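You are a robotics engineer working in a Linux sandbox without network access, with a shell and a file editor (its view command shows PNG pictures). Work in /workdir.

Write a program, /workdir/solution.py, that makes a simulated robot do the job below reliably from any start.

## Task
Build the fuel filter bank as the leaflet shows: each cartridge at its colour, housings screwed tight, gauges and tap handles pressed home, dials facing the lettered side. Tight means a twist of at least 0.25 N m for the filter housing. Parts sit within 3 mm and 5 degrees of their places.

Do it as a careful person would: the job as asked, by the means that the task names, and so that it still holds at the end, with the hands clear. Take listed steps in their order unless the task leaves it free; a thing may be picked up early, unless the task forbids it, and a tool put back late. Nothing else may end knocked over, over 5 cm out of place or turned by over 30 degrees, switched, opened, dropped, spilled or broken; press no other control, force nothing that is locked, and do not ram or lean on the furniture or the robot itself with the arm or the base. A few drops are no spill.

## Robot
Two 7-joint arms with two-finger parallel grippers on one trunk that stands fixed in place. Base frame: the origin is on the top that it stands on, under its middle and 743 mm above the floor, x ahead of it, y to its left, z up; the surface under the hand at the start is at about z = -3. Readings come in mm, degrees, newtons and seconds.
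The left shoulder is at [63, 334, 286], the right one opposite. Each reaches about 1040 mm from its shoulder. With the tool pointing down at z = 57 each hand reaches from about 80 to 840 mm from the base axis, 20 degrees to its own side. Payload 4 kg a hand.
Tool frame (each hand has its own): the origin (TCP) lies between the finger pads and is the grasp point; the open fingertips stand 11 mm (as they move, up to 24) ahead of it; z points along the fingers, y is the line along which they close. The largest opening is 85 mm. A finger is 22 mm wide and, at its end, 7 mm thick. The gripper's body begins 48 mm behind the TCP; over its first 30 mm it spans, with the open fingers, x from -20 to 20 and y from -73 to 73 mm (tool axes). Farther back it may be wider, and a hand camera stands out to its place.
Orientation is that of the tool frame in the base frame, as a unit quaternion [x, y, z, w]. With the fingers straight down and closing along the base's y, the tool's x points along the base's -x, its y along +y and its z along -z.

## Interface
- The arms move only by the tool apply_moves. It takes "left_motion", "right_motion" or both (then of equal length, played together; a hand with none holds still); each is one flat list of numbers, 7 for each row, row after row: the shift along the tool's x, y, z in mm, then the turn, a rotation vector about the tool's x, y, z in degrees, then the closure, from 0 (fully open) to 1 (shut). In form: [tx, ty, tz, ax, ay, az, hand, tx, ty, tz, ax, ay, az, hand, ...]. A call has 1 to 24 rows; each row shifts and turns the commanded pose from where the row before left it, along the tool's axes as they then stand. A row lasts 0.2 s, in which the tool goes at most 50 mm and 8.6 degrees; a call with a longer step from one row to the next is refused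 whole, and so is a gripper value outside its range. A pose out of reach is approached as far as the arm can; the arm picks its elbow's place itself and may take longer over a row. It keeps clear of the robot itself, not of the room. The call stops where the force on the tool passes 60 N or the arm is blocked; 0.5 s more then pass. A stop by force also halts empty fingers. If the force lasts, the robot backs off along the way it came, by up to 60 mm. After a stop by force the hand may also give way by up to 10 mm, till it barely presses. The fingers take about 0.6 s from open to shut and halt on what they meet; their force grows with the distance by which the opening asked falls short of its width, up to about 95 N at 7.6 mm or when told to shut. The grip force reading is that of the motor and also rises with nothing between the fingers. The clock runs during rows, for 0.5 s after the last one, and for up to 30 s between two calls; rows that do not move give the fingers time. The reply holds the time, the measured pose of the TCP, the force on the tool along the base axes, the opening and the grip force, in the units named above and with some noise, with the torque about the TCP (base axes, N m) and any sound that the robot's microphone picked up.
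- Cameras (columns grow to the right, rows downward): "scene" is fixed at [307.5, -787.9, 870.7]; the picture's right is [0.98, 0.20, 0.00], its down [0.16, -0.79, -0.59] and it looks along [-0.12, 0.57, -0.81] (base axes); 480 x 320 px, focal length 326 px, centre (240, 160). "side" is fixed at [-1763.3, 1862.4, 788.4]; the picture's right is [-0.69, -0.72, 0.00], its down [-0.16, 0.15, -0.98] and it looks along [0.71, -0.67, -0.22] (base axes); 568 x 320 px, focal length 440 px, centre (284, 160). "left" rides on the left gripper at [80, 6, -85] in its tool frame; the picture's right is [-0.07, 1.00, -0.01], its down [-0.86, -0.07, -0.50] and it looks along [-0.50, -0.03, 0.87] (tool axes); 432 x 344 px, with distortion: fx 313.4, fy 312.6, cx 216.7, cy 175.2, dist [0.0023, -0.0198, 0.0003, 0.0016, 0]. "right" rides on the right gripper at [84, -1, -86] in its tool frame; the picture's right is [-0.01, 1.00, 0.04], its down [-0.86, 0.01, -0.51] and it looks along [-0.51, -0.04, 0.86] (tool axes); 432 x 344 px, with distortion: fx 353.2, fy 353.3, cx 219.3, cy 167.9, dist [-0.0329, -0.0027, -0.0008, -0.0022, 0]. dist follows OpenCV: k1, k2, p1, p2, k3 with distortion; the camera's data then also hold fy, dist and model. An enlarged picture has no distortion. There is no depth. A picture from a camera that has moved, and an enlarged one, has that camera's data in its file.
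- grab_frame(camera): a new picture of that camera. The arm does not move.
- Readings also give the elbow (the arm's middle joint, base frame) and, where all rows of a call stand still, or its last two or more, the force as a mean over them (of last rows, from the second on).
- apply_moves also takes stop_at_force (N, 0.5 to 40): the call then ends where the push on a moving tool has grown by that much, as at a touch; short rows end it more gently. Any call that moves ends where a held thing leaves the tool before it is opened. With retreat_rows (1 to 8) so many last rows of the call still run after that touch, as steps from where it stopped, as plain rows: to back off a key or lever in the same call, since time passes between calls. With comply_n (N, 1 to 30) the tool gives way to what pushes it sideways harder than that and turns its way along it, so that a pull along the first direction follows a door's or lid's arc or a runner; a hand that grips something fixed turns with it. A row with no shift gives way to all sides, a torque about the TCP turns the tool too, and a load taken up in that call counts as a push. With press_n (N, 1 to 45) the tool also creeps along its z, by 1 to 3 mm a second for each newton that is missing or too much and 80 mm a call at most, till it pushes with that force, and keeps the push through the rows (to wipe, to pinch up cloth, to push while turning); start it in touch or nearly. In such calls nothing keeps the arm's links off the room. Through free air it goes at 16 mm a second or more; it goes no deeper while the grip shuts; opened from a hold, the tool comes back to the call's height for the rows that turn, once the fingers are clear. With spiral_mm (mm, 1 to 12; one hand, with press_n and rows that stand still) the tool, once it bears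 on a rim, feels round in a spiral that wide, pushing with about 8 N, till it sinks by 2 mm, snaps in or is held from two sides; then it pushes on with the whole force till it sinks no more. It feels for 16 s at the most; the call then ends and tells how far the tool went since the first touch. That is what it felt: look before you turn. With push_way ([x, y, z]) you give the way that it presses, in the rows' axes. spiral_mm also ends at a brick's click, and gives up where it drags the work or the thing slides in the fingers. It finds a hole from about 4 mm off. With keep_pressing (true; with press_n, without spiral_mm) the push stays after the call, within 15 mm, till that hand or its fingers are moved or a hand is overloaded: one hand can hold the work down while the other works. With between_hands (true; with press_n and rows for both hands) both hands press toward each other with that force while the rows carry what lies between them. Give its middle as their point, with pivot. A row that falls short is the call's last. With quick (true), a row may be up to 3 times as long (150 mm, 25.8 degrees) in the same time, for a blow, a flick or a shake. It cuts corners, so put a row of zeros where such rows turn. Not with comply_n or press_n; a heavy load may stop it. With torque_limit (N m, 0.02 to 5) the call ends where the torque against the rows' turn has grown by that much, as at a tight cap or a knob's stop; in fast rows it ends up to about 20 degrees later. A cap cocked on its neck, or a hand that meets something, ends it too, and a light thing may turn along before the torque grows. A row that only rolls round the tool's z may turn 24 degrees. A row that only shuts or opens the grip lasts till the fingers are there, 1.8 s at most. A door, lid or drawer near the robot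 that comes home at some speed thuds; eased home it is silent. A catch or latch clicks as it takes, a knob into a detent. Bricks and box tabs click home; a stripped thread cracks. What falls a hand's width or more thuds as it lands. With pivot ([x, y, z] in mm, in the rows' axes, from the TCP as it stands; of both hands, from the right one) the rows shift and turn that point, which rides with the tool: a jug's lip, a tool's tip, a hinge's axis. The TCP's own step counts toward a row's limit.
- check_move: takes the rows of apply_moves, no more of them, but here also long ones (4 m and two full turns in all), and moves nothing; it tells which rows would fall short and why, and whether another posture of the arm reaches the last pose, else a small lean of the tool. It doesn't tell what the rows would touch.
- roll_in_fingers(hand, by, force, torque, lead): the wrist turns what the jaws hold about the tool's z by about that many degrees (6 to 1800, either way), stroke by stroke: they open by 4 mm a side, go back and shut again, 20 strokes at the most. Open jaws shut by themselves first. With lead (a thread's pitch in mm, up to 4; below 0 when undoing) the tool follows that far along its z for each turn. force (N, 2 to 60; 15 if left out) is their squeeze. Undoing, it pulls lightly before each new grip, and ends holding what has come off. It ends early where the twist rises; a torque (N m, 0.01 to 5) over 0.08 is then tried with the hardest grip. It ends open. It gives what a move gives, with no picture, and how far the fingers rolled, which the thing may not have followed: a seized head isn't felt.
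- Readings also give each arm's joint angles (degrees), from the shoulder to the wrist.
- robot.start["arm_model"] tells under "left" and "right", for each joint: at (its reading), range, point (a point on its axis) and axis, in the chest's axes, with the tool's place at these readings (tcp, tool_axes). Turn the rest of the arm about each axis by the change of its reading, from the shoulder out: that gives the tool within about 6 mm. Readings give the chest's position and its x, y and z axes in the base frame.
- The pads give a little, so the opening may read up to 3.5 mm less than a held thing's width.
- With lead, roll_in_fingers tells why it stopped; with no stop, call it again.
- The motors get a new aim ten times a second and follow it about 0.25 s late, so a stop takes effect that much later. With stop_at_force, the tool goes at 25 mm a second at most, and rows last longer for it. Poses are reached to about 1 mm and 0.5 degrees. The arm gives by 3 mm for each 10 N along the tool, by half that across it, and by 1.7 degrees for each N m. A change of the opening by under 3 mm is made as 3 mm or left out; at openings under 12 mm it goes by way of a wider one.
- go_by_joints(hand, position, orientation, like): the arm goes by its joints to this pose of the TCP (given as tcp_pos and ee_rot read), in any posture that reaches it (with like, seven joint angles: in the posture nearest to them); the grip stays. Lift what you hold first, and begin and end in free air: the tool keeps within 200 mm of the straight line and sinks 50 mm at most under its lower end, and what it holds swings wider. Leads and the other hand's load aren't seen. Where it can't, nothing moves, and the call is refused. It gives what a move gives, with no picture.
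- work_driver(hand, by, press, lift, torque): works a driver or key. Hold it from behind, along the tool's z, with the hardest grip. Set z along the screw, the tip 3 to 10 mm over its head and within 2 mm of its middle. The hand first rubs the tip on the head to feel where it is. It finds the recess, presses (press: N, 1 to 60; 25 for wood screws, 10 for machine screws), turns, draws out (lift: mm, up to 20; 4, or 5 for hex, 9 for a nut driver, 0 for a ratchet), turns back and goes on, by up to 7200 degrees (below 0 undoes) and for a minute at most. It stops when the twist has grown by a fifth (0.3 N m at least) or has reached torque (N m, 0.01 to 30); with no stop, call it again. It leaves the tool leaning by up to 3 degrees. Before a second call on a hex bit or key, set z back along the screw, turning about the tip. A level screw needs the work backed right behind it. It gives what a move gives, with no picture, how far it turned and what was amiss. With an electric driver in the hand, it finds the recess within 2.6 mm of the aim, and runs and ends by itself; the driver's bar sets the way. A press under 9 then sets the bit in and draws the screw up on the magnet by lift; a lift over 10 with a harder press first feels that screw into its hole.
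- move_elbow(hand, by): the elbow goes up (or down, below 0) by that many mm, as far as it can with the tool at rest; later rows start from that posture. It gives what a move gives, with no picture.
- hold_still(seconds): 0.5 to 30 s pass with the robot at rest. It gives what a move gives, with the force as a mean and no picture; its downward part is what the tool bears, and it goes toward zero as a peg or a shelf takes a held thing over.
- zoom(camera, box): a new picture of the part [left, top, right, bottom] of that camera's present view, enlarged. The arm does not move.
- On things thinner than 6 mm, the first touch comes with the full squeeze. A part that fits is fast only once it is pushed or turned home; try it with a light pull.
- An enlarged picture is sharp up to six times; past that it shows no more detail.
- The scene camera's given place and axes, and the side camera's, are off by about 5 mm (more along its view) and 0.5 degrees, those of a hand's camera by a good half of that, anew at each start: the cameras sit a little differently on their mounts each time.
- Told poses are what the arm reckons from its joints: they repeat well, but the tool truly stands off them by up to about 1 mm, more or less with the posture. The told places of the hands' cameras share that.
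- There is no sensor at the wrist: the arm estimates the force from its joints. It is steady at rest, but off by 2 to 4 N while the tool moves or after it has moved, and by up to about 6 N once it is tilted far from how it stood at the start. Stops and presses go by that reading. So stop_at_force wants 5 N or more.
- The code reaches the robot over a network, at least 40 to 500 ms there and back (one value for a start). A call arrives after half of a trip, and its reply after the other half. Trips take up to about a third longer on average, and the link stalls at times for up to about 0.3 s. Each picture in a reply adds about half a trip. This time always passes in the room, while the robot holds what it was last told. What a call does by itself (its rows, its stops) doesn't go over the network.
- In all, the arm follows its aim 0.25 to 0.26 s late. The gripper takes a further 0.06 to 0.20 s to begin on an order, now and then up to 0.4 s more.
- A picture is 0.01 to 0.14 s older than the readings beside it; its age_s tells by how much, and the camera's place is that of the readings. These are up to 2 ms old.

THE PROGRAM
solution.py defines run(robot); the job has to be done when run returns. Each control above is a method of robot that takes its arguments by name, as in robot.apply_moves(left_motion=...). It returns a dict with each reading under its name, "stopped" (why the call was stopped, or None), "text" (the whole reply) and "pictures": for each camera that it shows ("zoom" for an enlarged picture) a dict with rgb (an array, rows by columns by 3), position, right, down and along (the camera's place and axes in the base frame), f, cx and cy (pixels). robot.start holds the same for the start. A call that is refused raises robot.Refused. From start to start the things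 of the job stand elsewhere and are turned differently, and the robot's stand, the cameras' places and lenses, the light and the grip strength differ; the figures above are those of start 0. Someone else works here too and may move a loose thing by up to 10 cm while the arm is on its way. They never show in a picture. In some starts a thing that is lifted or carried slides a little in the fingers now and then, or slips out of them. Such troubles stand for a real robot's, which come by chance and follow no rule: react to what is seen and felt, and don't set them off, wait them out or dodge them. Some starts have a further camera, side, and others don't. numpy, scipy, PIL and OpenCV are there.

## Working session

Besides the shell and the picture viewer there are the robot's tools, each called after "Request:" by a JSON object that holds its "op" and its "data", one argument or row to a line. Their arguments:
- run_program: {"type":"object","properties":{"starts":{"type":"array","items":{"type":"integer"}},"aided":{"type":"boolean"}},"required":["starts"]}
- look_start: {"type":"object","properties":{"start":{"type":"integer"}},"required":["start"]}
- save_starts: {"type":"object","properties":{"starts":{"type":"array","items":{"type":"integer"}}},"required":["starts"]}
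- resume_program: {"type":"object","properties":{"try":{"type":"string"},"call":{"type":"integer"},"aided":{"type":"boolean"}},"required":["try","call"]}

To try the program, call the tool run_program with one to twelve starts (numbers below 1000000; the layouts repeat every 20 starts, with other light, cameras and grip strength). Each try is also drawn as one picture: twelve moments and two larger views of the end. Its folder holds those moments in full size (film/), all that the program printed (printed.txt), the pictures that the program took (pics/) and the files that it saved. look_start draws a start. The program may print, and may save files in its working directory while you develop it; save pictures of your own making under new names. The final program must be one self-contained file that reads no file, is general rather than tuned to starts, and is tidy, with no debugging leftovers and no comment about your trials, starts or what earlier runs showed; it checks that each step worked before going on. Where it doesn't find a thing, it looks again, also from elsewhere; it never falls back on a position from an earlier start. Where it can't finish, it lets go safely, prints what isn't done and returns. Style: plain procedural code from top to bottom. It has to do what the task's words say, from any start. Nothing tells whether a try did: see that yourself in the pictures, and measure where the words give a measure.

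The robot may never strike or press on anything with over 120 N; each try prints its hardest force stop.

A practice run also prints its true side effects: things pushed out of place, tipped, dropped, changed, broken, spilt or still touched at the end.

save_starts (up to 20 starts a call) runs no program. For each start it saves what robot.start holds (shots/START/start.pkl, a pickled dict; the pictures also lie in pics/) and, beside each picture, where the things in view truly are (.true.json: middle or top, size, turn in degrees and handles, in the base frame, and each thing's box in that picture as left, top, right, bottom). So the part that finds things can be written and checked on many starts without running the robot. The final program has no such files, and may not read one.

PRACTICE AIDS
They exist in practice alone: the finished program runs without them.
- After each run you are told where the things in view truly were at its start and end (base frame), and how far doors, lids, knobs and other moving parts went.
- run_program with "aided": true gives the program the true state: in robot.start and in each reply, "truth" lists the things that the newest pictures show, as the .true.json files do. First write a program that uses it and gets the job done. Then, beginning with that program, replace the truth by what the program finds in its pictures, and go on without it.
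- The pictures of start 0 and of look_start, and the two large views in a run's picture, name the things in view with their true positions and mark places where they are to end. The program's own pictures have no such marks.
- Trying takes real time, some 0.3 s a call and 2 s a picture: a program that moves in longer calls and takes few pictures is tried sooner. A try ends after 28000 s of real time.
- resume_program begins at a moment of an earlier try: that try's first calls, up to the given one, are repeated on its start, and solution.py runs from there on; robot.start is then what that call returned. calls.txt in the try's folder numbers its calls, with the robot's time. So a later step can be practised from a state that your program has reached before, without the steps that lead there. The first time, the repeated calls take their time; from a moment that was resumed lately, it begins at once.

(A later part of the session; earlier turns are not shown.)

View /workdir/v/sc0.png

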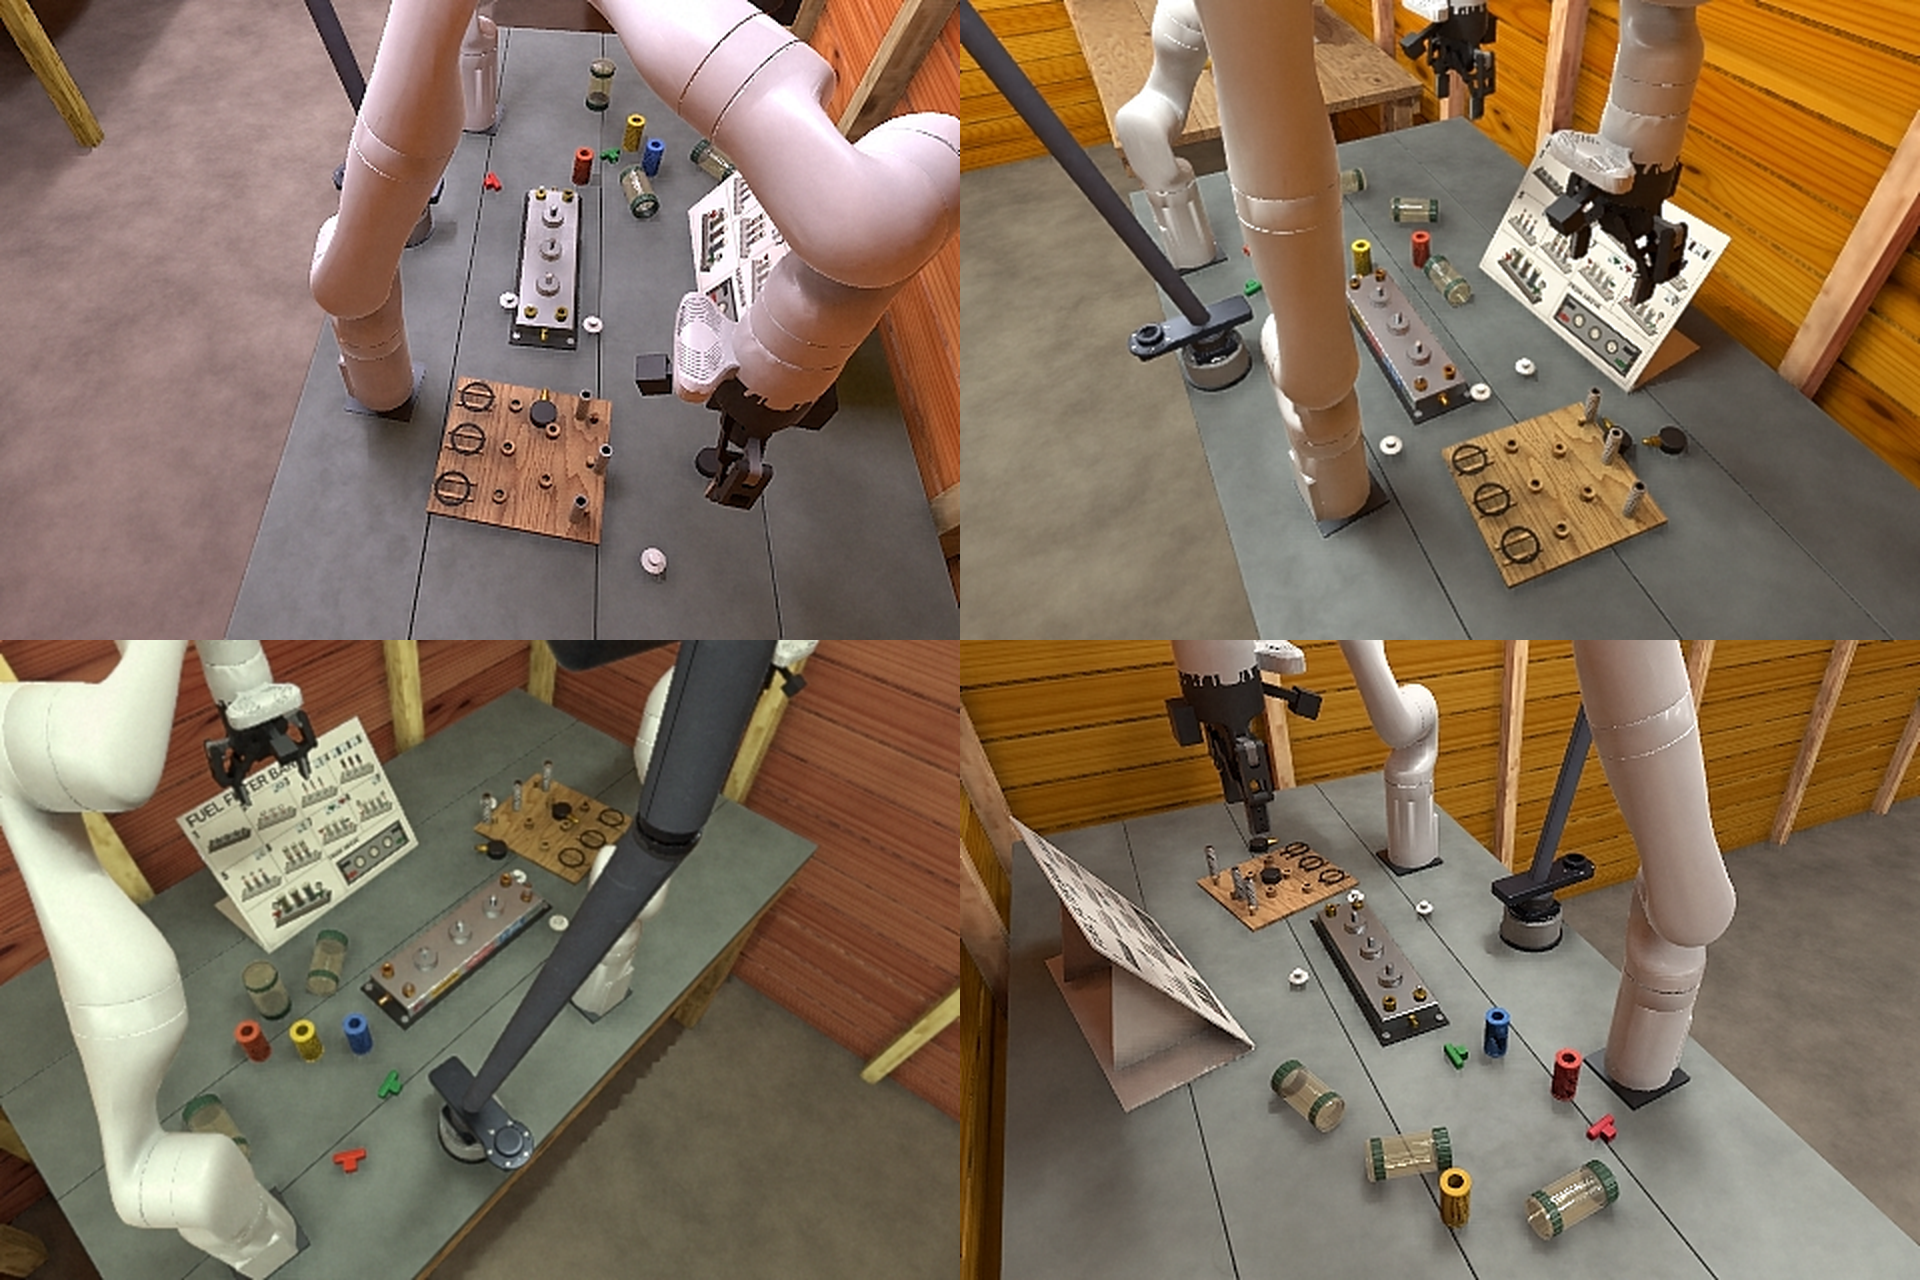

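View /workdir/v/sc1.png

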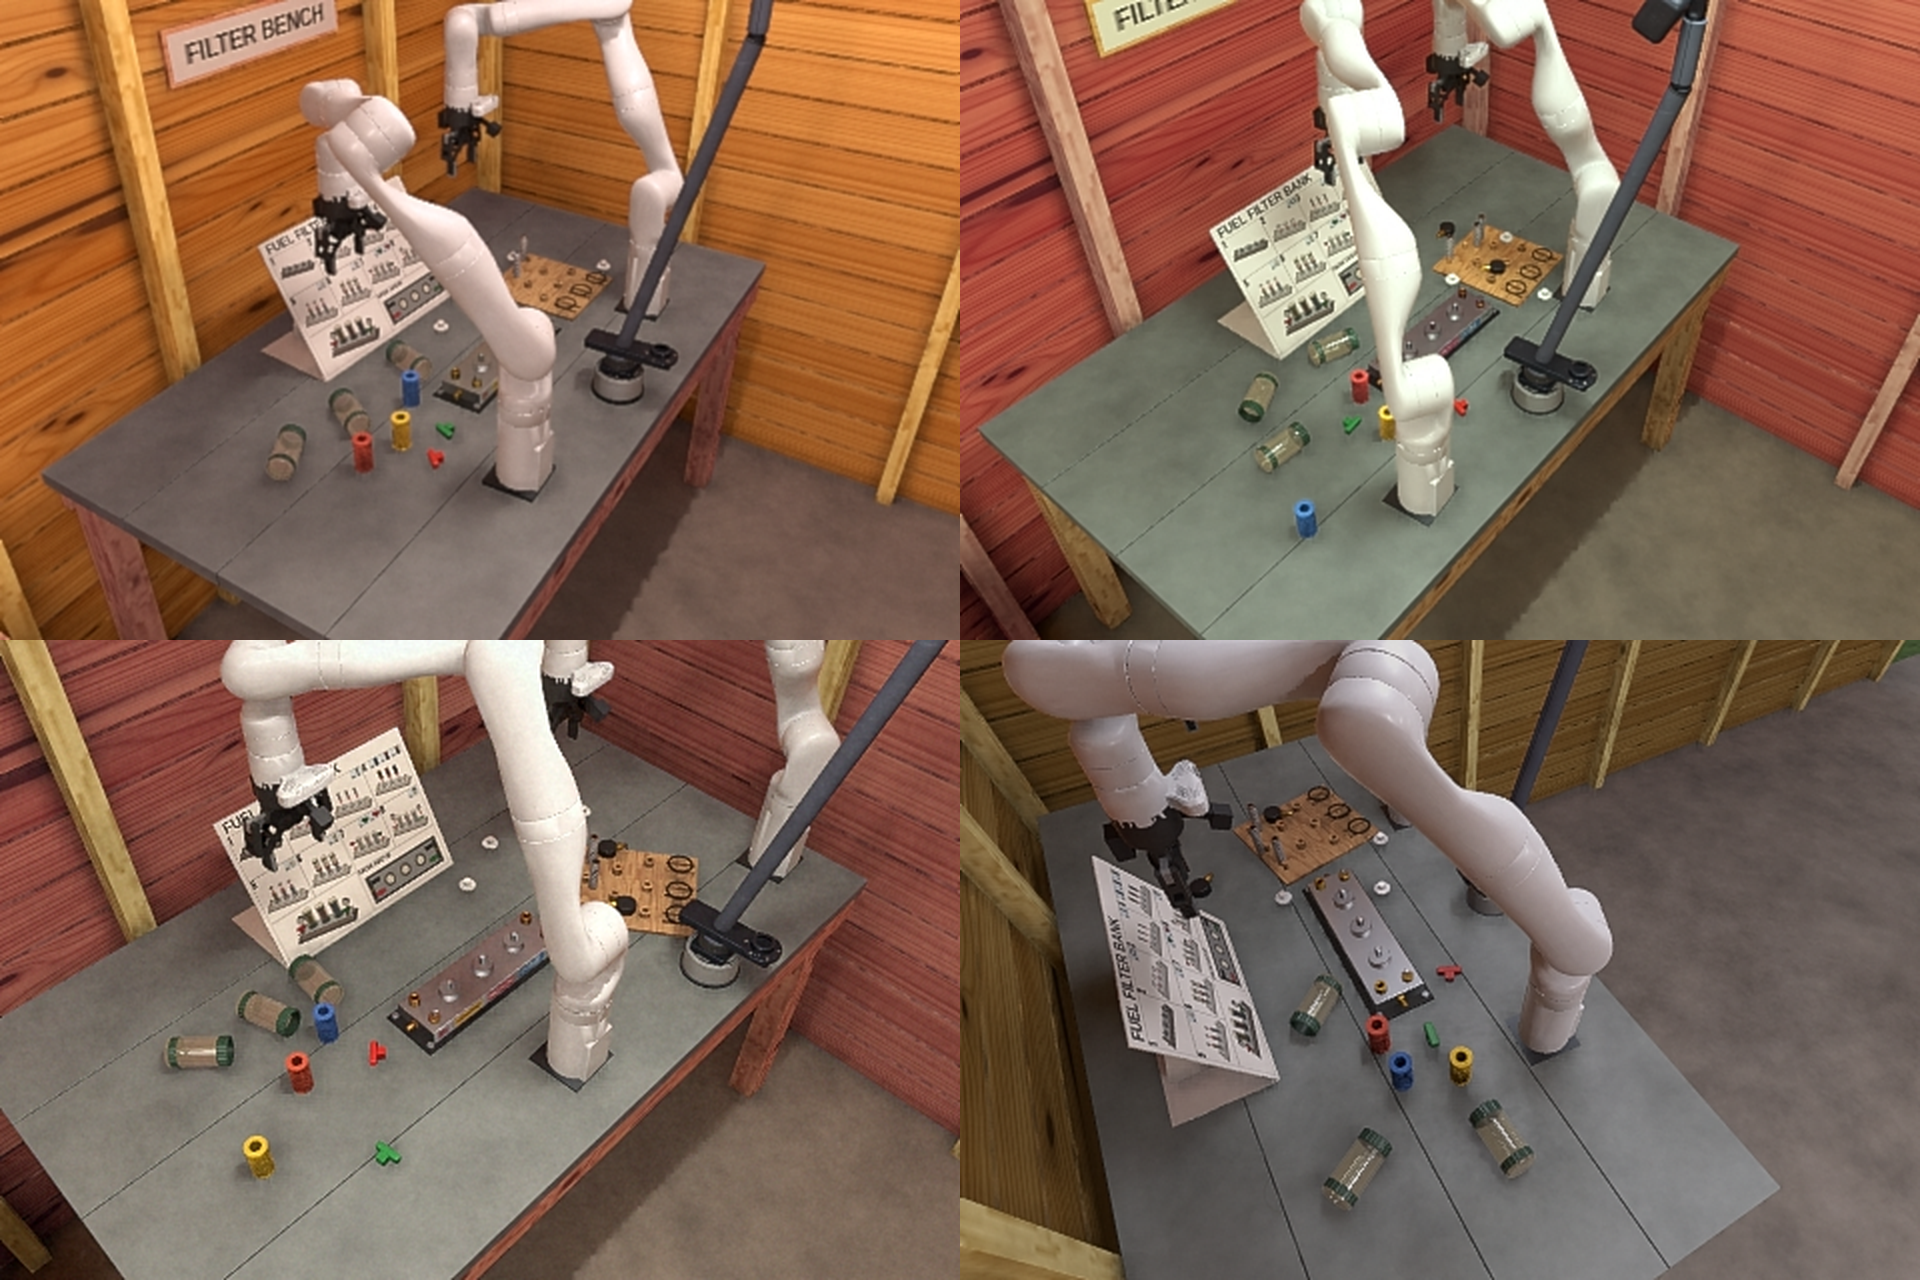

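```bash
cd /workdir; python3 -c "
import json
for s in range(20):
    d=json.load(open(f'shots/{s}/pics/000_scene.true.json'))
    print(s,'; '.join(f\"{t['name'].split()[-1][:4]} {[int(x) for x in t['centre']]} t{t['tilt']}\" for t in sorted(d['things'],key=lambda t:t['name'].split()[-1])))
import collections
S=collections.defaultdict(set)
for s in range(20):
    d=json.load(open(f'shots/{s}/pics/000_scene.true.json'))
    for t in d['things']: S[t['name']].add(tuple(t['size']))
for k in S: print(k,S[k])
"
```

```text
0 cart [388, 305, 30] t0; cart [301, 187, 30] t0; cart [429, 239, 30] t0; gaug [305, -328, 16] t90; hous [308, 428, 47] t0; hous [556, 261, 21] t90; hous [410, 153, 21] t90; plug [220, -141, 10] t0; plug [475, -514, 10] t0; plug [360, -161, 10] t0; ring [206, -330, 16] t0; ring [207, -399, 16] t0; ring [202, -475, 16] t0; tube [360, -326, 39] t0; tube [395, -404, 39] t0; tube [371, -479, 39] t0
1 cart [329, 93, 28] t0; cart [441, 55, 28] t0; cart [304, 251, 28] t0; gaug [453, -478, 10] t86; hous [433, 386, 18] t90; hous [513, 198, 18] t90; hous [440, -44, 18] t90; plug [334, -298, 7] t0; plug [429, -295, 7] t0; plug [160, -310, 7] t0; ring [242, -397, 13] t0; ring [230, -468, 13] t0; ring [221, -542, 13] t0; tube [443, -434, 37] t0; tube [414, -506, 37] t0; tube [378, -584, 37] t0
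2 cart [278, 127, 29] t0; cart [333, 196, 29] t0; cart [236, 54, 29] t0; gaug [455, -417, 3] t90; hous [233, 312, 19] t90; hous [397, 132, 49] t0; hous [404, 16, 19] t90; plug [569, -506, 6] t0; plug [212, -385, 6] t0; plug [349, -399, 13] t0; ring [320, -525, 13] t0; ring [330, -599, 13] t0; ring [353, -681, 13] t0; tube [526, -464, 40] t0; tube [517, -544, 40] t0; tube [525, -641, 40] t0
3 cart [390, 392, 25] t0; cart [173, 311, 25] t0; cart [208, 201, 25] t0; gaug [337, -394, 11] t90; hous [276, 453, 16] t90; hous [406, 310, 16] t90; hous [474, 167, 16] t90; plug [132, -145, 5] t0; plug [398, -76, 5] t0; plug [225, -241, 5] t0; ring [236, -324, 11] t0; ring [252, -391, 11] t0; ring [256, -458, 11] t0; tube [399, -303, 34] t0; tube [407, -348, 34] t0; tube [428, -450, 34] t0
4 cart [299, 360, 25] t0; cart [327, 445, 25] t0; cart [352, 241, 25] t0; gaug [473, -250, 1] t90; hous [458, 502, 16] t90; hous [422, 351, 16] t90; hous [414, 148, 16] t90; plug [210, -451, 4] t0; plug [430, -13, 4] t0; plug [432, -387, 4] t0; ring [219, -234, 11] t0; ring [210, -306, 11] t0; ring [200, -377, 11] t0; tube [407, -232, 35] t0; tube [382, -304, 35] t0; tube [407, -391, 35] t0
5 cart [194, 248, 30] t0; cart [296, 202, 30] t0; cart [189, 503, 30] t0; gaug [270, -281, 16] t90; hous [333, 398, 21] t90; hous [455, 324, 21] t90; hous [417, 133, 21] t90; plug [329, -199, 10] t0; plug [125, -268, 10] t0; plug [296, -393, 19] t0; ring [189, -248, 16] t0; ring [187, -315, 16] t0; ring [194, -386, 16] t0; tube [376, -263, 39] t0; tube [349, -342, 39] t0; tube [357, -374, 39] t0
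6 cart [287, 812, 29] t0; cart [359, 671, 29] t0; cart [405, 575, 29] t0; gaug [207, -3, 15] t90; hous [525, 752, 20] t90; hous [504, 623, 20] t90; hous [494, 521, 20] t90; plug [521, 21, 8] t0; plug [471, 146, 8] t0; plug [439, -190, 8] t0; ring [109, -58, 15] t0; ring [145, -114, 15] t0; ring [185, -182, 15] t0; tube [273, 59, 39] t0; tube [283, -18, 39] t0; tube [330, -75, 39] t0
7 cart [235, 350, 36] t0; cart [340, 239, 36] t0; cart [329, 319, 36] t0; gaug [560, -278, 10] t90; hous [225, 483, 26] t90; hous [447, 436, 26] t90; hous [418, 129, 26] t90; plug [158, -254, 14] t0; plug [209, -106, 14] t0; plug [410, -165, 14] t0; ring [191, -311, 21] t0; ring [219, -382, 21] t0; ring [244, -465, 21] t0; tube [386, -273, 47] t0; tube [421, -327, 47] t0; tube [410, -404, 47] t0
8 cart [154, 498, 30] t0; cart [353, 344, 30] t0; cart [411, 218, 30] t0; gaug [513, -307, 5] t90; hous [467, 454, 48] t0; hous [489, 258, 20] t90; hous [394, 104, 20] t90; plug [458, -442, 9] t0; plug [283, -418, 9] t0; plug [446, -39, 9] t0; ring [178, -240, 15] t0; ring [200, -307, 15] t0; ring [223, -384, 15] t0; tube [344, -198, 40] t0; tube [361, -259, 40] t0; tube [402, -330, 40] t0
9 cart [238, 532, 25] t0; cart [315, 244, 25] t0; cart [178, 242, 25] t0; gaug [408, -210, 2] t90; hous [361, 402, 16] t90; hous [467, 301, 16] t90; hous [416, 233, 42] t0; plug [124, -139, 5] t0; plug [185, -129, 5] t0; plug [327, -185, 5] t0; ring [251, -248, 11] t0; ring [234, -314, 11] t0; ring [213, -381, 11] t0; tube [407, -296, 34] t0; tube [405, -371, 34] t0; tube [360, -411, 34] t0
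10 cart [219, 487, 34] t0; cart [359, 334, 34] t0; cart [356, 465, 34] t0; gaug [423, -163, 16] t102; hous [348, 560, 25] t90; hous [486, 469, 25] t90; hous [396, 216, 25] t90; plug [355, -265, 23] t0; plug [400, 130, 13] t0; plug [428, -7, 13] t0; ring [192, -142, 19] t0; ring [207, -210, 19] t0; ring [215, -290, 19] t0; tube [366, -134, 44] t0; tube [371, -200, 44] t0; tube [394, -288, 44] t0
11 cart [398, -213, 28] t0; cart [271, 130, 28] t0; cart [236, 1, 28] t0; gaug [490, -654, 3] t90; hous [435, 118, 19] t90; hous [386, 17, 19] t90; hous [439, -93, 19] t90; plug [327, -302, 7] t0; plug [223, -538, 7] t0; plug [428, -832, 7] t0; ring [109, -653, 13] t0; ring [137, -724, 13] t0; ring [171, -787, 13] t0; tube [253, -553, 38] t0; tube [319, -645, 38] t0; tube [329, -726, 38] t0
12 cart [343, 211, 33] t0; cart [250, 341, 33] t0; cart [360, 274, 33] t0; gaug [425, -284, 19] t90; hous [521, 397, 24] t90; hous [450, 251, 24] t90; hous [379, 114, 24] t90; plug [191, -212, 12] t0; plug [187, -306, 12] t0; plug [467, -246, 12] t0; ring [300, -302, 19] t0; ring [297, -378, 19] t0; ring [286, -446, 19] t0; tube [494, -316, 42] t0; tube [479, -377, 42] t0; tube [454, -448, 42] t0
13 cart [176, 146, 26] t0; cart [378, 212, 26] t0; cart [270, 312, 26] t0; gaug [359, -317, 12] t90; hand [254, 234, 1] t90; hous [441, 402, 17] t90; hous [423, 277, 17] t90; hous [409, 126, 17] t90; plug [178, -25, 6] t0; plug [136, -180, 6] t0; ring [235, -239, 12] t0; ring [230, -303, 12] t0; ring [221, -379, 12] t0; tube [414, -253, 35] t0; tube [422, -314, 35] t0; tube [405, -370, 35] t0
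14 cart [196, 161, 28] t0; cart [191, -8, 28] t0; cart [286, 381, 28] t0; gaug [554, -362, 2] t90; hous [420, 325, 18] t90; hous [363, 188, 18] t90; hous [364, 36, 18] t90; plug [156, -351, 6] t0; plug [368, -151, 6] t0; plug [497, -327, 16] t0; ring [298, -382, 13] t0; ring [303, -460, 13] t0; ring [312, -540, 13] t0; tube [510, -373, 39] t0; tube [486, -440, 39] t0; tube [516, -538, 39] t0
15 cart [305, 131, 31] t0; cart [410, 211, 31] t0; cart [284, 208, 31] t0; gaug [483, -285, 5] t90; hous [467, 371, 21] t90; hous [590, 249, 21] t90; hous [411, 84, 21] t90; plug [354, -549, 19] t0; plug [208, -353, 19] t0; plug [513, -378, 9] t0; ring [233, -377, 16] t0; ring [252, -455, 16] t0; ring [272, -527, 16] t0; tube [440, -327, 41] t0; tube [446, -382, 41] t0; tube [461, -482, 41] t0
16 cart [250, 362, 25] t0; cart [384, 303, 25] t0; cart [210, 141, 25] t0; gaug [345, -384, 11] t90; hous [459, 464, 16] t90; hous [500, 238, 16] t90; hous [376, 241, 16] t90; plug [180, -65, 5] t0; plug [221, -157, 5] t0; plug [428, -172, 5] t0; ring [196, -299, 11] t0; ring [197, -368, 11] t0; ring [197, -446, 11] t0; tube [372, -313, 35] t0; tube [384, -369, 35] t0; tube [379, -421, 35] t0
17 cart [352, 367, 26] t0; cart [441, 222, 26] t0; cart [301, 111, 26] t0; gaug [455, -422, 8] t102; hous [469, 347, 17] t90; hous [573, 229, 17] t90; hous [443, 57, 17] t90; plug [205, -577, 6] t0; plug [321, -396, 16] t6; plug [142, -431, 6] t0; ring [240, -340, 12] t0; ring [233, -413, 12] t0; ring [232, -486, 12] t0; tube [395, -351, 36] t0; tube [418, -389, 36] t0; tube [434, -476, 36] t0
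18 cart [144, 34, 25] t0; cart [351, 156, 25] t0; cart [323, 296, 25] t0; gaug [449, -434, 1] t90; hous [450, 211, 16] t90; hous [147, 140, 42] t0; hous [390, 37, 16] t90; plug [168, -306, 4] t0; plug [362, -186, 4] t0; plug [211, -216, 4] t0; ring [179, -500, 10] t0; ring [226, -552, 10] t0; ring [268, -608, 10] t0; tube [329, -401, 34] t0; tube [342, -436, 34] t0; tube [383, -496, 34] t0
19 cart [228, 649, 28] t0; cart [260, 792, 28] t0; cart [111, 575, 28] t0; gaug [323, 17, 14] t90; hand [60, 650, 2] t90; hous [457, 769, 19] t90; hous [339, 666, 19] t90; hous [376, 523, 19] t90; plug [340, 333, 7] t0; plug [144, 182, 7] t0; ring [237, 116, 14] t0; ring [238, 50, 14] t0; ring [247, -23, 14] t0; tube [399, 140, 38] t0; tube [404, 47, 38] t0; tube [442, 4, 38] t0
seal ring {(57.0, 57.0, 4.0), (55.0, 55.0, 4.0), (49.0, 49.0, 4.0), (53.0, 53.0, 4.0), (52.0, 52.0, 4.0), (50.0, 50.0, 4.0), (51.0, 51.0, 4.0)}
core tube {(17.0, 17.0, 66.0), (18.0, 17.0, 67.0), (17.0, 16.0, 65.0), (18.0, 17.0, 70.0), (20.0, 19.0, 75.0), (19.0, 18.0, 73.0), (18.0, 17.0, 69.0), (17.0, 17.0, 67.0), (19.0, 18.0, 72.0), (18.0, 17.0, 68.0), (17.0, 16.0, 66.0)}
coarse cartridge {(39.0, 37.0, 75.0), (37.0, 35.0, 73.0), (35.0, 33.0, 68.0), (34.0, 33.0, 67.0), (37.0, 35.0, 72.0), (36.0, 34.0, 69.0), (35.0, 33.0, 67.0), (37.0, 36.0, 73.0), (34.0, 32.0, 66.0), (33.0, 32.0, 65.0), (35.0, 34.0, 69.0), (34.0, 32.0, 65.0), (36.0, 34.0, 70.0)}
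end plug {(31.0, 31.0, 26.0), (33.0, 33.0, 27.0), (35.0, 35.0, 29.0), (31.0, 31.0, 25.0), (34.0, 34.0, 28.0), (32.0, 32.0, 27.0), (32.0, 32.0, 26.0)}
medium cartridge {(39.0, 37.0, 75.0), (37.0, 35.0, 73.0), (35.0, 33.0, 68.0), (34.0, 33.0, 67.0), (37.0, 35.0, 72.0), (36.0, 34.0, 69.0), (35.0, 33.0, 67.0), (37.0, 36.0, 73.0), (34.0, 32.0, 66.0), (33.0, 32.0, 65.0), (35.0, 34.0, 69.0), (34.0, 32.0, 65.0), (36.0, 34.0, 70.0)}
fine cartridge {(39.0, 37.0, 75.0), (37.0, 35.0, 73.0), (35.0, 33.0, 68.0), (34.0, 33.0, 67.0), (37.0, 35.0, 72.0), (36.0, 34.0, 69.0), (35.0, 33.0, 67.0), (37.0, 36.0, 73.0), (34.0, 32.0, 66.0), (33.0, 32.0, 65.0), (35.0, 34.0, 69.0), (34.0, 32.0, 65.0), (36.0, 34.0, 70.0)}
filter housing {(48.0, 48.0, 101.0), (47.0, 47.0, 99.0), (51.0, 51.0, 105.0), (48.0, 48.0, 100.0), (55.0, 55.0, 113.0), (53.0, 53.0, 110.0), (49.0, 49.0, 103.0), (47.0, 47.0, 98.0), (50.0, 50.0, 104.0), (49.0, 49.0, 102.0), (48.0, 48.0, 99.0), (51.0, 51.0, 106.0), (50.0, 50.0, 103.0)}
pressure gauge {(39.0, 19.0, 62.0), (40.0, 19.0, 63.0), (41.0, 19.0, 64.0), (40.0, 19.0, 64.0), (42.0, 20.0, 66.0), (40.0, 19.0, 62.0), (39.0, 18.0, 61.0), (39.0, 19.0, 61.0), (45.0, 21.0, 71.0), (41.0, 20.0, 65.0), (43.0, 21.0, 68.0), (44.0, 21.0, 69.0), (42.0, 20.0, 65.0), (44.0, 21.0, 68.0)}
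red tap handle {(43.0, 15.0, 25.0), (45.0, 16.0, 26.0)}
```

```bash
cd /workdir; mkdir -p dev; cat > dev/base0.py <<'EOF'
import numpy as np, cv2, pickle, time, os
from scipy.spatial.transform import Rotation as Rot
from PIL import Image
S={}
def upd(r):
    S['r']=r
    return r
def pose(h):
    r=S['r']; return np.array(r[h+'_tcp_pos'],float), Rot.from_quat(r[h+'_ee_rot']).as_matrix()
def Rz(a): return Rot.from_euler('z',a,degrees=True).as_matrix()
def Ry(a): return Rot.from_euler('y',a,degrees=True).as_matrix()
def Rx(a): return Rot.from_euler('x',a,degrees=True).as_matrix()
DOWN=np.diag([-1.,1,-1])
def rows(p0,R0,p1,R1,g,step=45,ang=8):
    rv=Rot.from_matrix(R0.T@R1).as_rotvec()
    n=int(max(1,np.ceil(np.linalg.norm(p1-p0)/step),np.ceil(np.degrees(np.linalg.norm(rv))/ang)))
    out=[]
    for i in range(n):
        Ri=R0@Rot.from_rotvec(rv*i/n).as_matrix()
        out.append(list(Ri.T@(p1-p0)/n)+list(np.degrees(rv)/n)+[g])
    return out
def goto(h,p,R=None,g=None,step=45,ang=8,**kw):
    p0,R0=pose(h)
    if R is None: R=R0
    if g is None: g=S.get('g'+h,0.)
    S['g'+h]=g
    rs=rows(p0,R0,np.array(p,float),R,g,step,ang)
    for i in range(0,len(rs),24):
        r=upd(S['robot'].apply_moves(**{h+'_motion':[float(x) for row in rs[i:i+24] for x in row]},**kw))
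        if r['stopped']: print('STOP',r['stopped']); break
    q,Q=pose(h)
    print('goto',h,np.round(p,1),'err',np.round(q-p,1),round(np.degrees(Rot.from_matrix(Q.T@R).magnitude()),2),'F',r[h+'_ft_force'],'w',r[h+'_gripper_width'],'t',r['t'])
    return r
def save(name,pic):
    Image.fromarray(np.asarray(pic['rgb'],np.uint8)).save(name+'.png')
    pickle.dump(pic,open(name+'.pkl','wb'))
def grab(cam,name):
    r=S['robot'].grab_frame(camera=cam); save(name,r['pictures'][cam]); return r['pictures'][cam]
def zoom(cam,box,name):
    r=S['robot'].zoom(camera=cam,box=[int(x) for x in box]); p=r['pictures']['zoom']; save(name,p)
    print(name,{k:(v if k!='rgb' else v.shape) for k,v in p.items()})
    return p
def init(robot):
    S['robot']=robot; upd(robot.start)
def camgo(h,target,dist,R):
    # tool pose such that the camera looks at target
    c=np.array([82,0,-85.]); a=np.array([-.5,0,.866])
    return goto(h,np.array(target)-R@a*dist-R@c,R)
EOF
cat > dev/e1.py <<'EOF'
def run(robot):
    init(robot)
    print(os.getcwd(), os.listdir('.'), os.path.exists('/workdir/dev'))
    print(robot.start.get('truth'))
    print([x for x in dir(robot) if not x.startswith('_')])
    r=camgo('left',[600,10,100],330,Ry(-15)@DOWN)
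    print(r['text'], r.keys(), r['pictures'].keys())
    grab('left','a_full')
    zoom('left',[0,0,432,344],'a_z0')
    for i,(x,y) in enumerate([(50,40),(200,40),(50,160),(200,160)]):
        zoom('left',[x,y,x+180,y+144],f'a_z{i+1}')
    r=camgo('left',[280,0,30],330,Ry(-10)@DOWN)
    grab('left','b_full')
    zoom('left',[0,86,216,258],'b_z1')
    zoom('left',[216,86,432,258],'b_z2')
    r=camgo('right',[300,-400,10],330,Ry(20)@DOWN)
    grab('right','c_full')
    r=robot.grab_frame(camera='scene'); print(r['text']); print(r.get('truth'))
EOF
cat dev/base0.py dev/e1.py > solution.py
```

```text
(no output)
```

Request:
{"op": "run_program", "data": {
  "starts": [0],
  "aided": true
}}

```text
start 0: the program ran to its end; ended at 8 s after 14 calls; force stops 0; side effects: none; picture: runs/002_start0/film.png
truly, at the start (base frame, mm): seal ring middle [206.0, -330.0, 16.0], turned 70.0 degrees; core tube middle [360.0, -326.0, 39.0], turned -168.0 degrees; coarse cartridge middle [388.0, 305.0, 30.0], turned 51.0 degrees; end plug middle [220.0, -141.0, 10.0], turned -14.0 degrees; seal ring middle [207.0, -399.0, 16.0], turned 102.0 degrees; core tube middle [395.0, -404.0, 39.0], turned 104.0 degrees; medium cartridge middle [301.0, 187.0, 30.0], turned -146.0 degrees; end plug middle [475.0, -514.0, 10.0], turned 169.0 degrees; seal ring middle [202.0, -475.0, 16.0], turned 94.0 degrees; core tube middle [371.0, -479.0, 39.0], turned -7.0 degrees; fine cartridge middle [429.0, 239.0, 30.0], turned 20.0 degrees; end plug middle [360.0, -161.0, 10.0], turned -41.0 degrees; filter housing middle [308.0, 428.0, 47.0], turned -115.0 degrees; filter housing middle [556.0, 261.0, 21.0], turned 138.0 degrees; filter housing middle [410.0, 153.0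, 21.0], turned -70.0 degrees; pressure gauge middle [305.0, -328.0, 16.0], turned 2.0 degrees
truly, at the end (base frame, mm): seal ring middle [206.0, -330.0, 16.0], turned 70.0 degrees; core tube middle [360.0, -326.0, 39.0], turned -168.0 degrees; coarse cartridge middle [388.0, 305.0, 30.0], turned 51.0 degrees; end plug middle [220.0, -141.0, 10.0], turned -14.0 degrees; seal ring middle [207.0, -399.0, 16.0], turned 102.0 degrees; core tube middle [395.0, -404.0, 39.0], turned 104.0 degrees; medium cartridge middle [301.0, 187.0, 30.0], turned -146.0 degrees; end plug middle [475.0, -514.0, 10.0], turned 169.0 degrees; seal ring middle [202.0, -475.0, 16.0], turned 94.0 degrees; core tube middle [371.0, -479.0, 39.0], turned -7.0 degrees; fine cartridge middle [429.0, 239.0, 30.0], turned 20.0 degrees; end plug middle [360.0, -161.0, 10.0], turned -41.0 degrees; filter housing middle [308.0, 428.0, 47.0], turned -115.0 degrees; filter housing middle [556.0, 261.0, 21.0], turned 138.0 degrees; filter housing middle [410.0, 153.0, 21.0], turned -70.0 degrees; pressure gauge middle [305.0, -328.0, 16.0], turned 2.0 degrees
.068 , 0.9974, 0.0272]), 'down': array([ 0.7634, -0.0695,  0.6421]), 'along': array([ 0.6424, -0.0228, -0.766 ]), 'f': 621.9, 'cx': 2.7, 'cy': 177.9, 'age_s': 0.028, 'rgb': (343, 432, 3)}
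goto right [ 290.7 -400.   227.1] err [-0.6  0.2 -0.2] 0.18 F [0.5, 0.3, 2.1] w 85.2 t 7.4
taken
[{'name': 'seal ring', 'centre': [206.0, -330.0, 16.0], 'size': [49.0, 49.0, 4.0], 'yaw': 70.0, 'tilt': 0, 'foot_top_z': [14.0, 18.0]}, {'name': 'core tube', 'centre': [360.0, -326.0, 39.0], 'size': [17.0, 16.0, 65.0], 'yaw': -168.0, 'tilt': 0, 'foot_top_z': [7.0, 72.0]}, {'name': 'coarse cartridge', 'centre': [388.0, 305.0, 30.0], 'size': [34.0, 32.0, 65.0], 'yaw': 51.0, 'tilt': 0, 'foot_top_z': [-3.0, 63.0]}, {'name': 'end plug', 'centre': [220.0, -141.0, 10.0], 'size': [31.0, 31.0, 25.0], 'yaw': -14.0, 'tilt': 0, 'foot_top_z': [-3.0, 23.0]}, {'name': 'seal ring', 'centre': [207.0, -399.0, 16.0], 'size': [49.0, 49.0, 4.0], 'yaw': 102.0, 'tilt': 0, 'foot_top_z': [14.0, 18.0]}, {'name': 'core tube', 'centre': [395.0, -404.0, 39.0], 'size': [17.0, 16.0, 65.0], 'yaw': 104.0, 'tilt': 0, 'foot_top_z': [7.0, 72.0]}, {'name': 'medium cartridge', 'centre': [301.0, 187.0, 30.0], 'size': [34.0, 32.0, 65.0], 'yaw': -146.0, 'tilt': 0, 'foot_top_z': [-3.0, 63.0]}, {'name': 'end plug', 'centre': [475.0, -514.0, 10.0], 'size': [31.0, 31.0, 25.0], 'yaw': 169.0, 'tilt': 0, 'foot_top_z': [-3.0, 23.0]}, {'name': 'seal ring', 'centre': [202.0, -475.0, 16.0], 'size': [49.0, 49.0, 4.0], 'yaw': 94.0, 'tilt': 0, 'foot_top_z': [14.0, 18.0]}, {'name': 'core tube', 'centre': [371.0, -479.0, 39.0], 'size': [17.0, 16.0, 65.0], 'yaw': -7.0, 'tilt': 0, 'foot_top_z': [7.0, 72.0]}, {'name': 'fine cartridge', 'centre': [429.0, 239.0, 30.0], 'size': [34.0, 32.0, 65.0], 'yaw': 20.0, 'tilt': 0, 'foot_top_z': [-3.0, 63.0]}, {'name': 'end plug', 'centre': [360.0, -161.0, 10.0], 'size': [31.0, 31.0, 25.0], 'yaw': -41.0, 'tilt': 0, 'foot_top_z': [-3.0, 23.0]}, {'name': 'filter housing', 'centre': [308.0, 428.0, 47.0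], 'size': [47.0, 47.0, 99.0], 'yaw': -115.0, 'tilt': 0, 'foot_top_z': [-3.0, 96.0]}, {'name': 'filter housing', 'centre': [556.0, 261.0, 21.0], 'size': [47.0, 47.0, 99.0], 'yaw': 138.0, 'tilt': 90, 'foot_top_z': [-3.0, 45.0]}, {'name': 'filter housing', 'centre': [410.0, 153.0, 21.0], 'size': [47.0, 47.0, 99.0], 'yaw': -70.0, 'tilt': 90, 'foot_top_z': [-3.0, 45.0]}, {'name': 'pressure gauge', 'centre': [305.0, -328.0, 16.0], 'size': [39.0, 19.0, 61.0], 'yaw': 2.0, 'tilt': 90, 'foot_top_z': [7.0, 25.0]}]
```

```bash
cd /workdir; ls -R runs/002_start0 | head -80; cut -c1-400 runs/002_start0/printed.txt | head -40; cat runs/002_start0/calls.txt | cut -c1-200
```

```text
runs/002_start0:
a_full.pkl
a_full.png
a_z0.pkl
a_z0.png
a_z1.pkl
a_z1.png
a_z2.pkl
a_z2.png
a_z3.pkl
a_z3.png
a_z4.pkl
a_z4.png
b_full.pkl
b_full.png
b_z1.pkl
b_z1.png
b_z2.pkl
b_z2.png
c_full.pkl
c_full.png
calls.txt
film
film.png
pics
printed.txt
solution.py

runs/002_start0/film:
00_0s.png
01_0s.png
02_5s.png
03_5s.png
04_5s.png
05_5s.png
06_8s.png
07_8s.png
08_8s.png
09_8s.png
10_8s.png
11_8s.png

runs/002_start0/pics:
000_left.json
000_left.png
000_right.json
000_right.png
000_scene.json
000_scene.png
000_side.json
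000_side.png
002_left.json
002_left.png
003_zoom.json
003_zoom.png
004_zoom.json
004_zoom.png
005_zoom.json
005_zoom.png
006_zoom.json
006_zoom.png
007_zoom.json
007_zoom.png
010_left.json
010_left.png
011_zoom.json
011_zoom.png
012_zoom.json
012_zoom.png
014_right.json
014_right.png
015_scene.json
015_scene.png
/workdir/runs/002_start0 ['.link', 'solution.py', 'printed.txt', 'pics'] True
[{'name': 'seal ring', 'centre': [206.0, -330.0, 16.0], 'size': [49.0, 49.0, 4.0], 'yaw': 70.0, 'tilt': 0, 'foot_top_z': [14.0, 18.0]}, {'name': 'core tube', 'centre': [360.0, -326.0, 39.0], 'size': [17.0, 16.0, 65.0], 'yaw': -168.0, 'tilt': 0, 'foot_top_z': [7.0, 72.0]}, {'name': 'coarse cartridge', 'centre': [388.0, 305.0, 30.0], 'size': [34.0, 32.0, 65.0], 'yaw': 51.0, 'tilt': 0, 'foot_top_z': 
['Refused', 'start']
goto left [467.9  10.  272.5] err [-1.1  0.   0.3] 0.18 F [0.6, 1.0, -0.1] w 85.2 t 1.3
t: 1.3
left_tcp_pos: [466.8, 10.0, 272.8]
left_ee_rot: [-0.001, 0.992, -0.001, 0.13]
left_ft_force: [0.6, 1.0, -0.1]
left_ft_torque: [-0.06, 0.04, 0.06]
left_gripper_width: 85.2
left_grasp_force: 0.0
left_joint angles: [39.6, 22.7, -6.7, 86.5, 15.1, 61.1, 128.1]
left_elbow: [188.1, 231.1, 673.9]
right_tcp_pos: [471.6, -493.1, 309.5]
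right_ee_rot: [0.001, 1.0, -0.001, 0.0]
right_ft_force: [-0.2, 0.1, 0.1]
right_ft_torque: [0.0, -0.04, 0.0]
right_gripper_width: 85.2
right_grasp_force: 0.0
right_joint angles: [11.2, 22.6, 48.9, 84.6, -17.0, 80.5, -141.7]
right_elbow: [225.0, -304.9, 672.0]
left joints allow a turn about the tool's z of: [80.0, -360.0]
chest position: [-0.1, -0.0, 285.8]
chest axes: [[1.0, 0.0, 0.0], [0.0, 1.0, 0.0], [0.0, 0.0, 1.0]] dict_keys(['stopped', 'text', 't', 'left_tcp_pos', 'left_ee_rot', 'left_ft_force', 'left_ft_torque', 'left_gripper_width', 'left_grasp_force', 'left_joint angles', 'left_elbow', 'right_tcp_pos', 'right_ee_rot', 'right_ft_force', 'right_ft_torque', 'right_gripper_width', 'right_grasp_force', 'right_joint angles', 'right_elbow', "left j
a_z0 {'position': array([368.1,  15.3, 334.9]), 'right': array([0.063 , 0.9976, 0.0266]), 'down': array([ 0.7078, -0.0635,  0.7035]), 'along': array([ 0.7035, -0.0254, -0.7102]), 'f': 307.6, 'cx': 217.6, 'cy': 174.8, 'age_s': 0.021, 'rgb': (343, 432, 3)}
a_z1 {'position': array([368.2,  15.3, 334.8]), 'right': array([0.0629, 0.9976, 0.0267]), 'down': array([ 0.708 , -0.0635,  0.7033]), 'along': array([ 0.7033, -0.0252, -0.7104]), 'f': 740.7, 'cx': 398.5, 'cy': 322.0, 'age_s': 0.024, 'rgb': (343, 432, 3)}
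a_z2 {'position': array([368.2,  15.3, 334.8]), 'right': array([0.0628, 0.9976, 0.0267]), 'down': array([ 0.7081, -0.0635,  0.7032]), 'along': array([ 0.7032, -0.0252, -0.7105]), 'f': 743.2, 'cx': 42.1, 'cy': 322.0, 'age_s': 0.027, 'rgb': (343, 432, 3)}
a_z3 {'position': array([368.2,  15.3, 334.8]), 'right': array([0.0628, 0.9976, 0.0268]), 'down': array([ 0.7082, -0.0634,  0.7031]), 'along': array([ 0.7031, -0.0251, -0.7106]), 'f': 741.5, 'cx': 398.5, 'cy': 36.1, 'age_s': 0.04, 'rgb': (343, 432, 3)}
a_z4 {'position': array([368.2,  15.3, 334.8]), 'right': array([0.0627, 0.9976, 0.0268]), 'down': array([ 0.7082, -0.0635,  0.7031]), 'along': array([ 0.7031, -0.025 , -0.7106]), 'f': 744.5, 'cx': 42.0, 'cy': 36.1, 'age_s': 0.04, 'rgb': (343, 432, 3)}
goto left [163.4   0.  213.3] err [ 1.7  0.1 -0.3] 0.31 F [0.6, 1.3, 0.3] w 85.2 t 5.1
b_z1 {'position': array([ 71.7,   5.4, 283.3]), 'right': array([0.0678, 0.9974, 0.0271]), 'down': array([ 0.7635, -0.0694,  0.6421]), 'along': array([ 0.6423, -0.0228, -0.7661]), 'f': 619.3, 'cx': 432.5, 'cy': 177.9, 'age_s': 0.025, 'rgb': (343, 432, 3)}
b_z2 {'position': array([ 71.7,   5.5, 283.3]), 'right': array([0.068 , 0.9974, 0.0272]), 'down': array([ 0.7634, -0.0695,  0.6421]), 'along': array([ 0.6424, -0.0228, -0.766 ]), 'f': 621.9, 'cx': 2.7, 'cy': 177.9, 'age_s': 0.028, 'rgb': (343, 432, 3)}
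goto right [ 290.7 -400.   227.1] err [-0.6  0.2 -0.2] 0.18 F [0.5, 0.3, 2.1] w 85.2 t 7.4
taken
[{'name': 'seal ring', 'centre': [206.0, -330.0, 16.0], 'size': [49.0, 49.0, 4.0], 'yaw': 70.0, 'tilt': 0, 'foot_top_z': [14.0, 18.0]}, {'name': 'core tube', 'centre': [360.0, -326.0, 39.0], 'size': [17.0, 16.0, 65.0], 'yaw': -168.0, 'tilt': 0, 'foot_top_z': [7.0, 72.0]}, {'name': 'coarse cartridge', 'centre': [388.0, 305.0, 30.0], 'size': [34.0, 32.0, 65.0], 'yaw': 51.0, 'tilt': 0, 'foot_top_z': 
1 1.3 s apply_moves
2 1.4 s grab_frame
3 1.6 s zoom
4 1.7 s zoom
5 1.9 s zoom
6 2.1 s zoom
7 2.3 s zoom
8 5.1 s apply_moves
9 5.2 s grab_frame
10 5.3 s zoom
11 5.5 s zoom
12 7.4 s apply_moves
13 7.4 s grab_frame
14 7.6 s grab_frame
```

```bash
cd /workdir; cat > dev/mont.py <<'EOF'
import sys
from PIL import Image, ImageDraw
# mont.py out cols scale rot files...
out,cols,sc,rot=sys.argv[1],int(sys.argv[2]),float(sys.argv[3]),int(sys.argv[4])
fs=sys.argv[5:]
ims=[Image.open(f).convert('RGB').rotate(rot,expand=True) for f in fs]
ims=[i.resize((int(i.width*sc),int(i.height*sc)),Image.LANCZOS) for i in ims]
w=max(i.width for i in ims);h=max(i.height for i in ims)
W=Image.new('RGB',(w*cols,h*((len(ims)+cols-1)//cols)))
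for k,i in enumerate(ims):
    ImageDraw.Draw(i).text((2,2),fs[k].split('/')[-1][:-4],fill=(255,255,0))
    W.paste(i,((k%cols)*w,(k//cols)*h))
W.save(out)
EOF
R=runs/002_start0; python3 dev/mont.py v/m.png 2 1.7 180 $R/a_z4.png $R/a_z3.png $R/a_z2.png $R/a_z1.png; python3 dev/mont.py v/m2.png 2 1.7 180 $R/b_z2.png $R/b_z1.png $R/b_full.png $R/c_full.png
```

```text
(no output)
```

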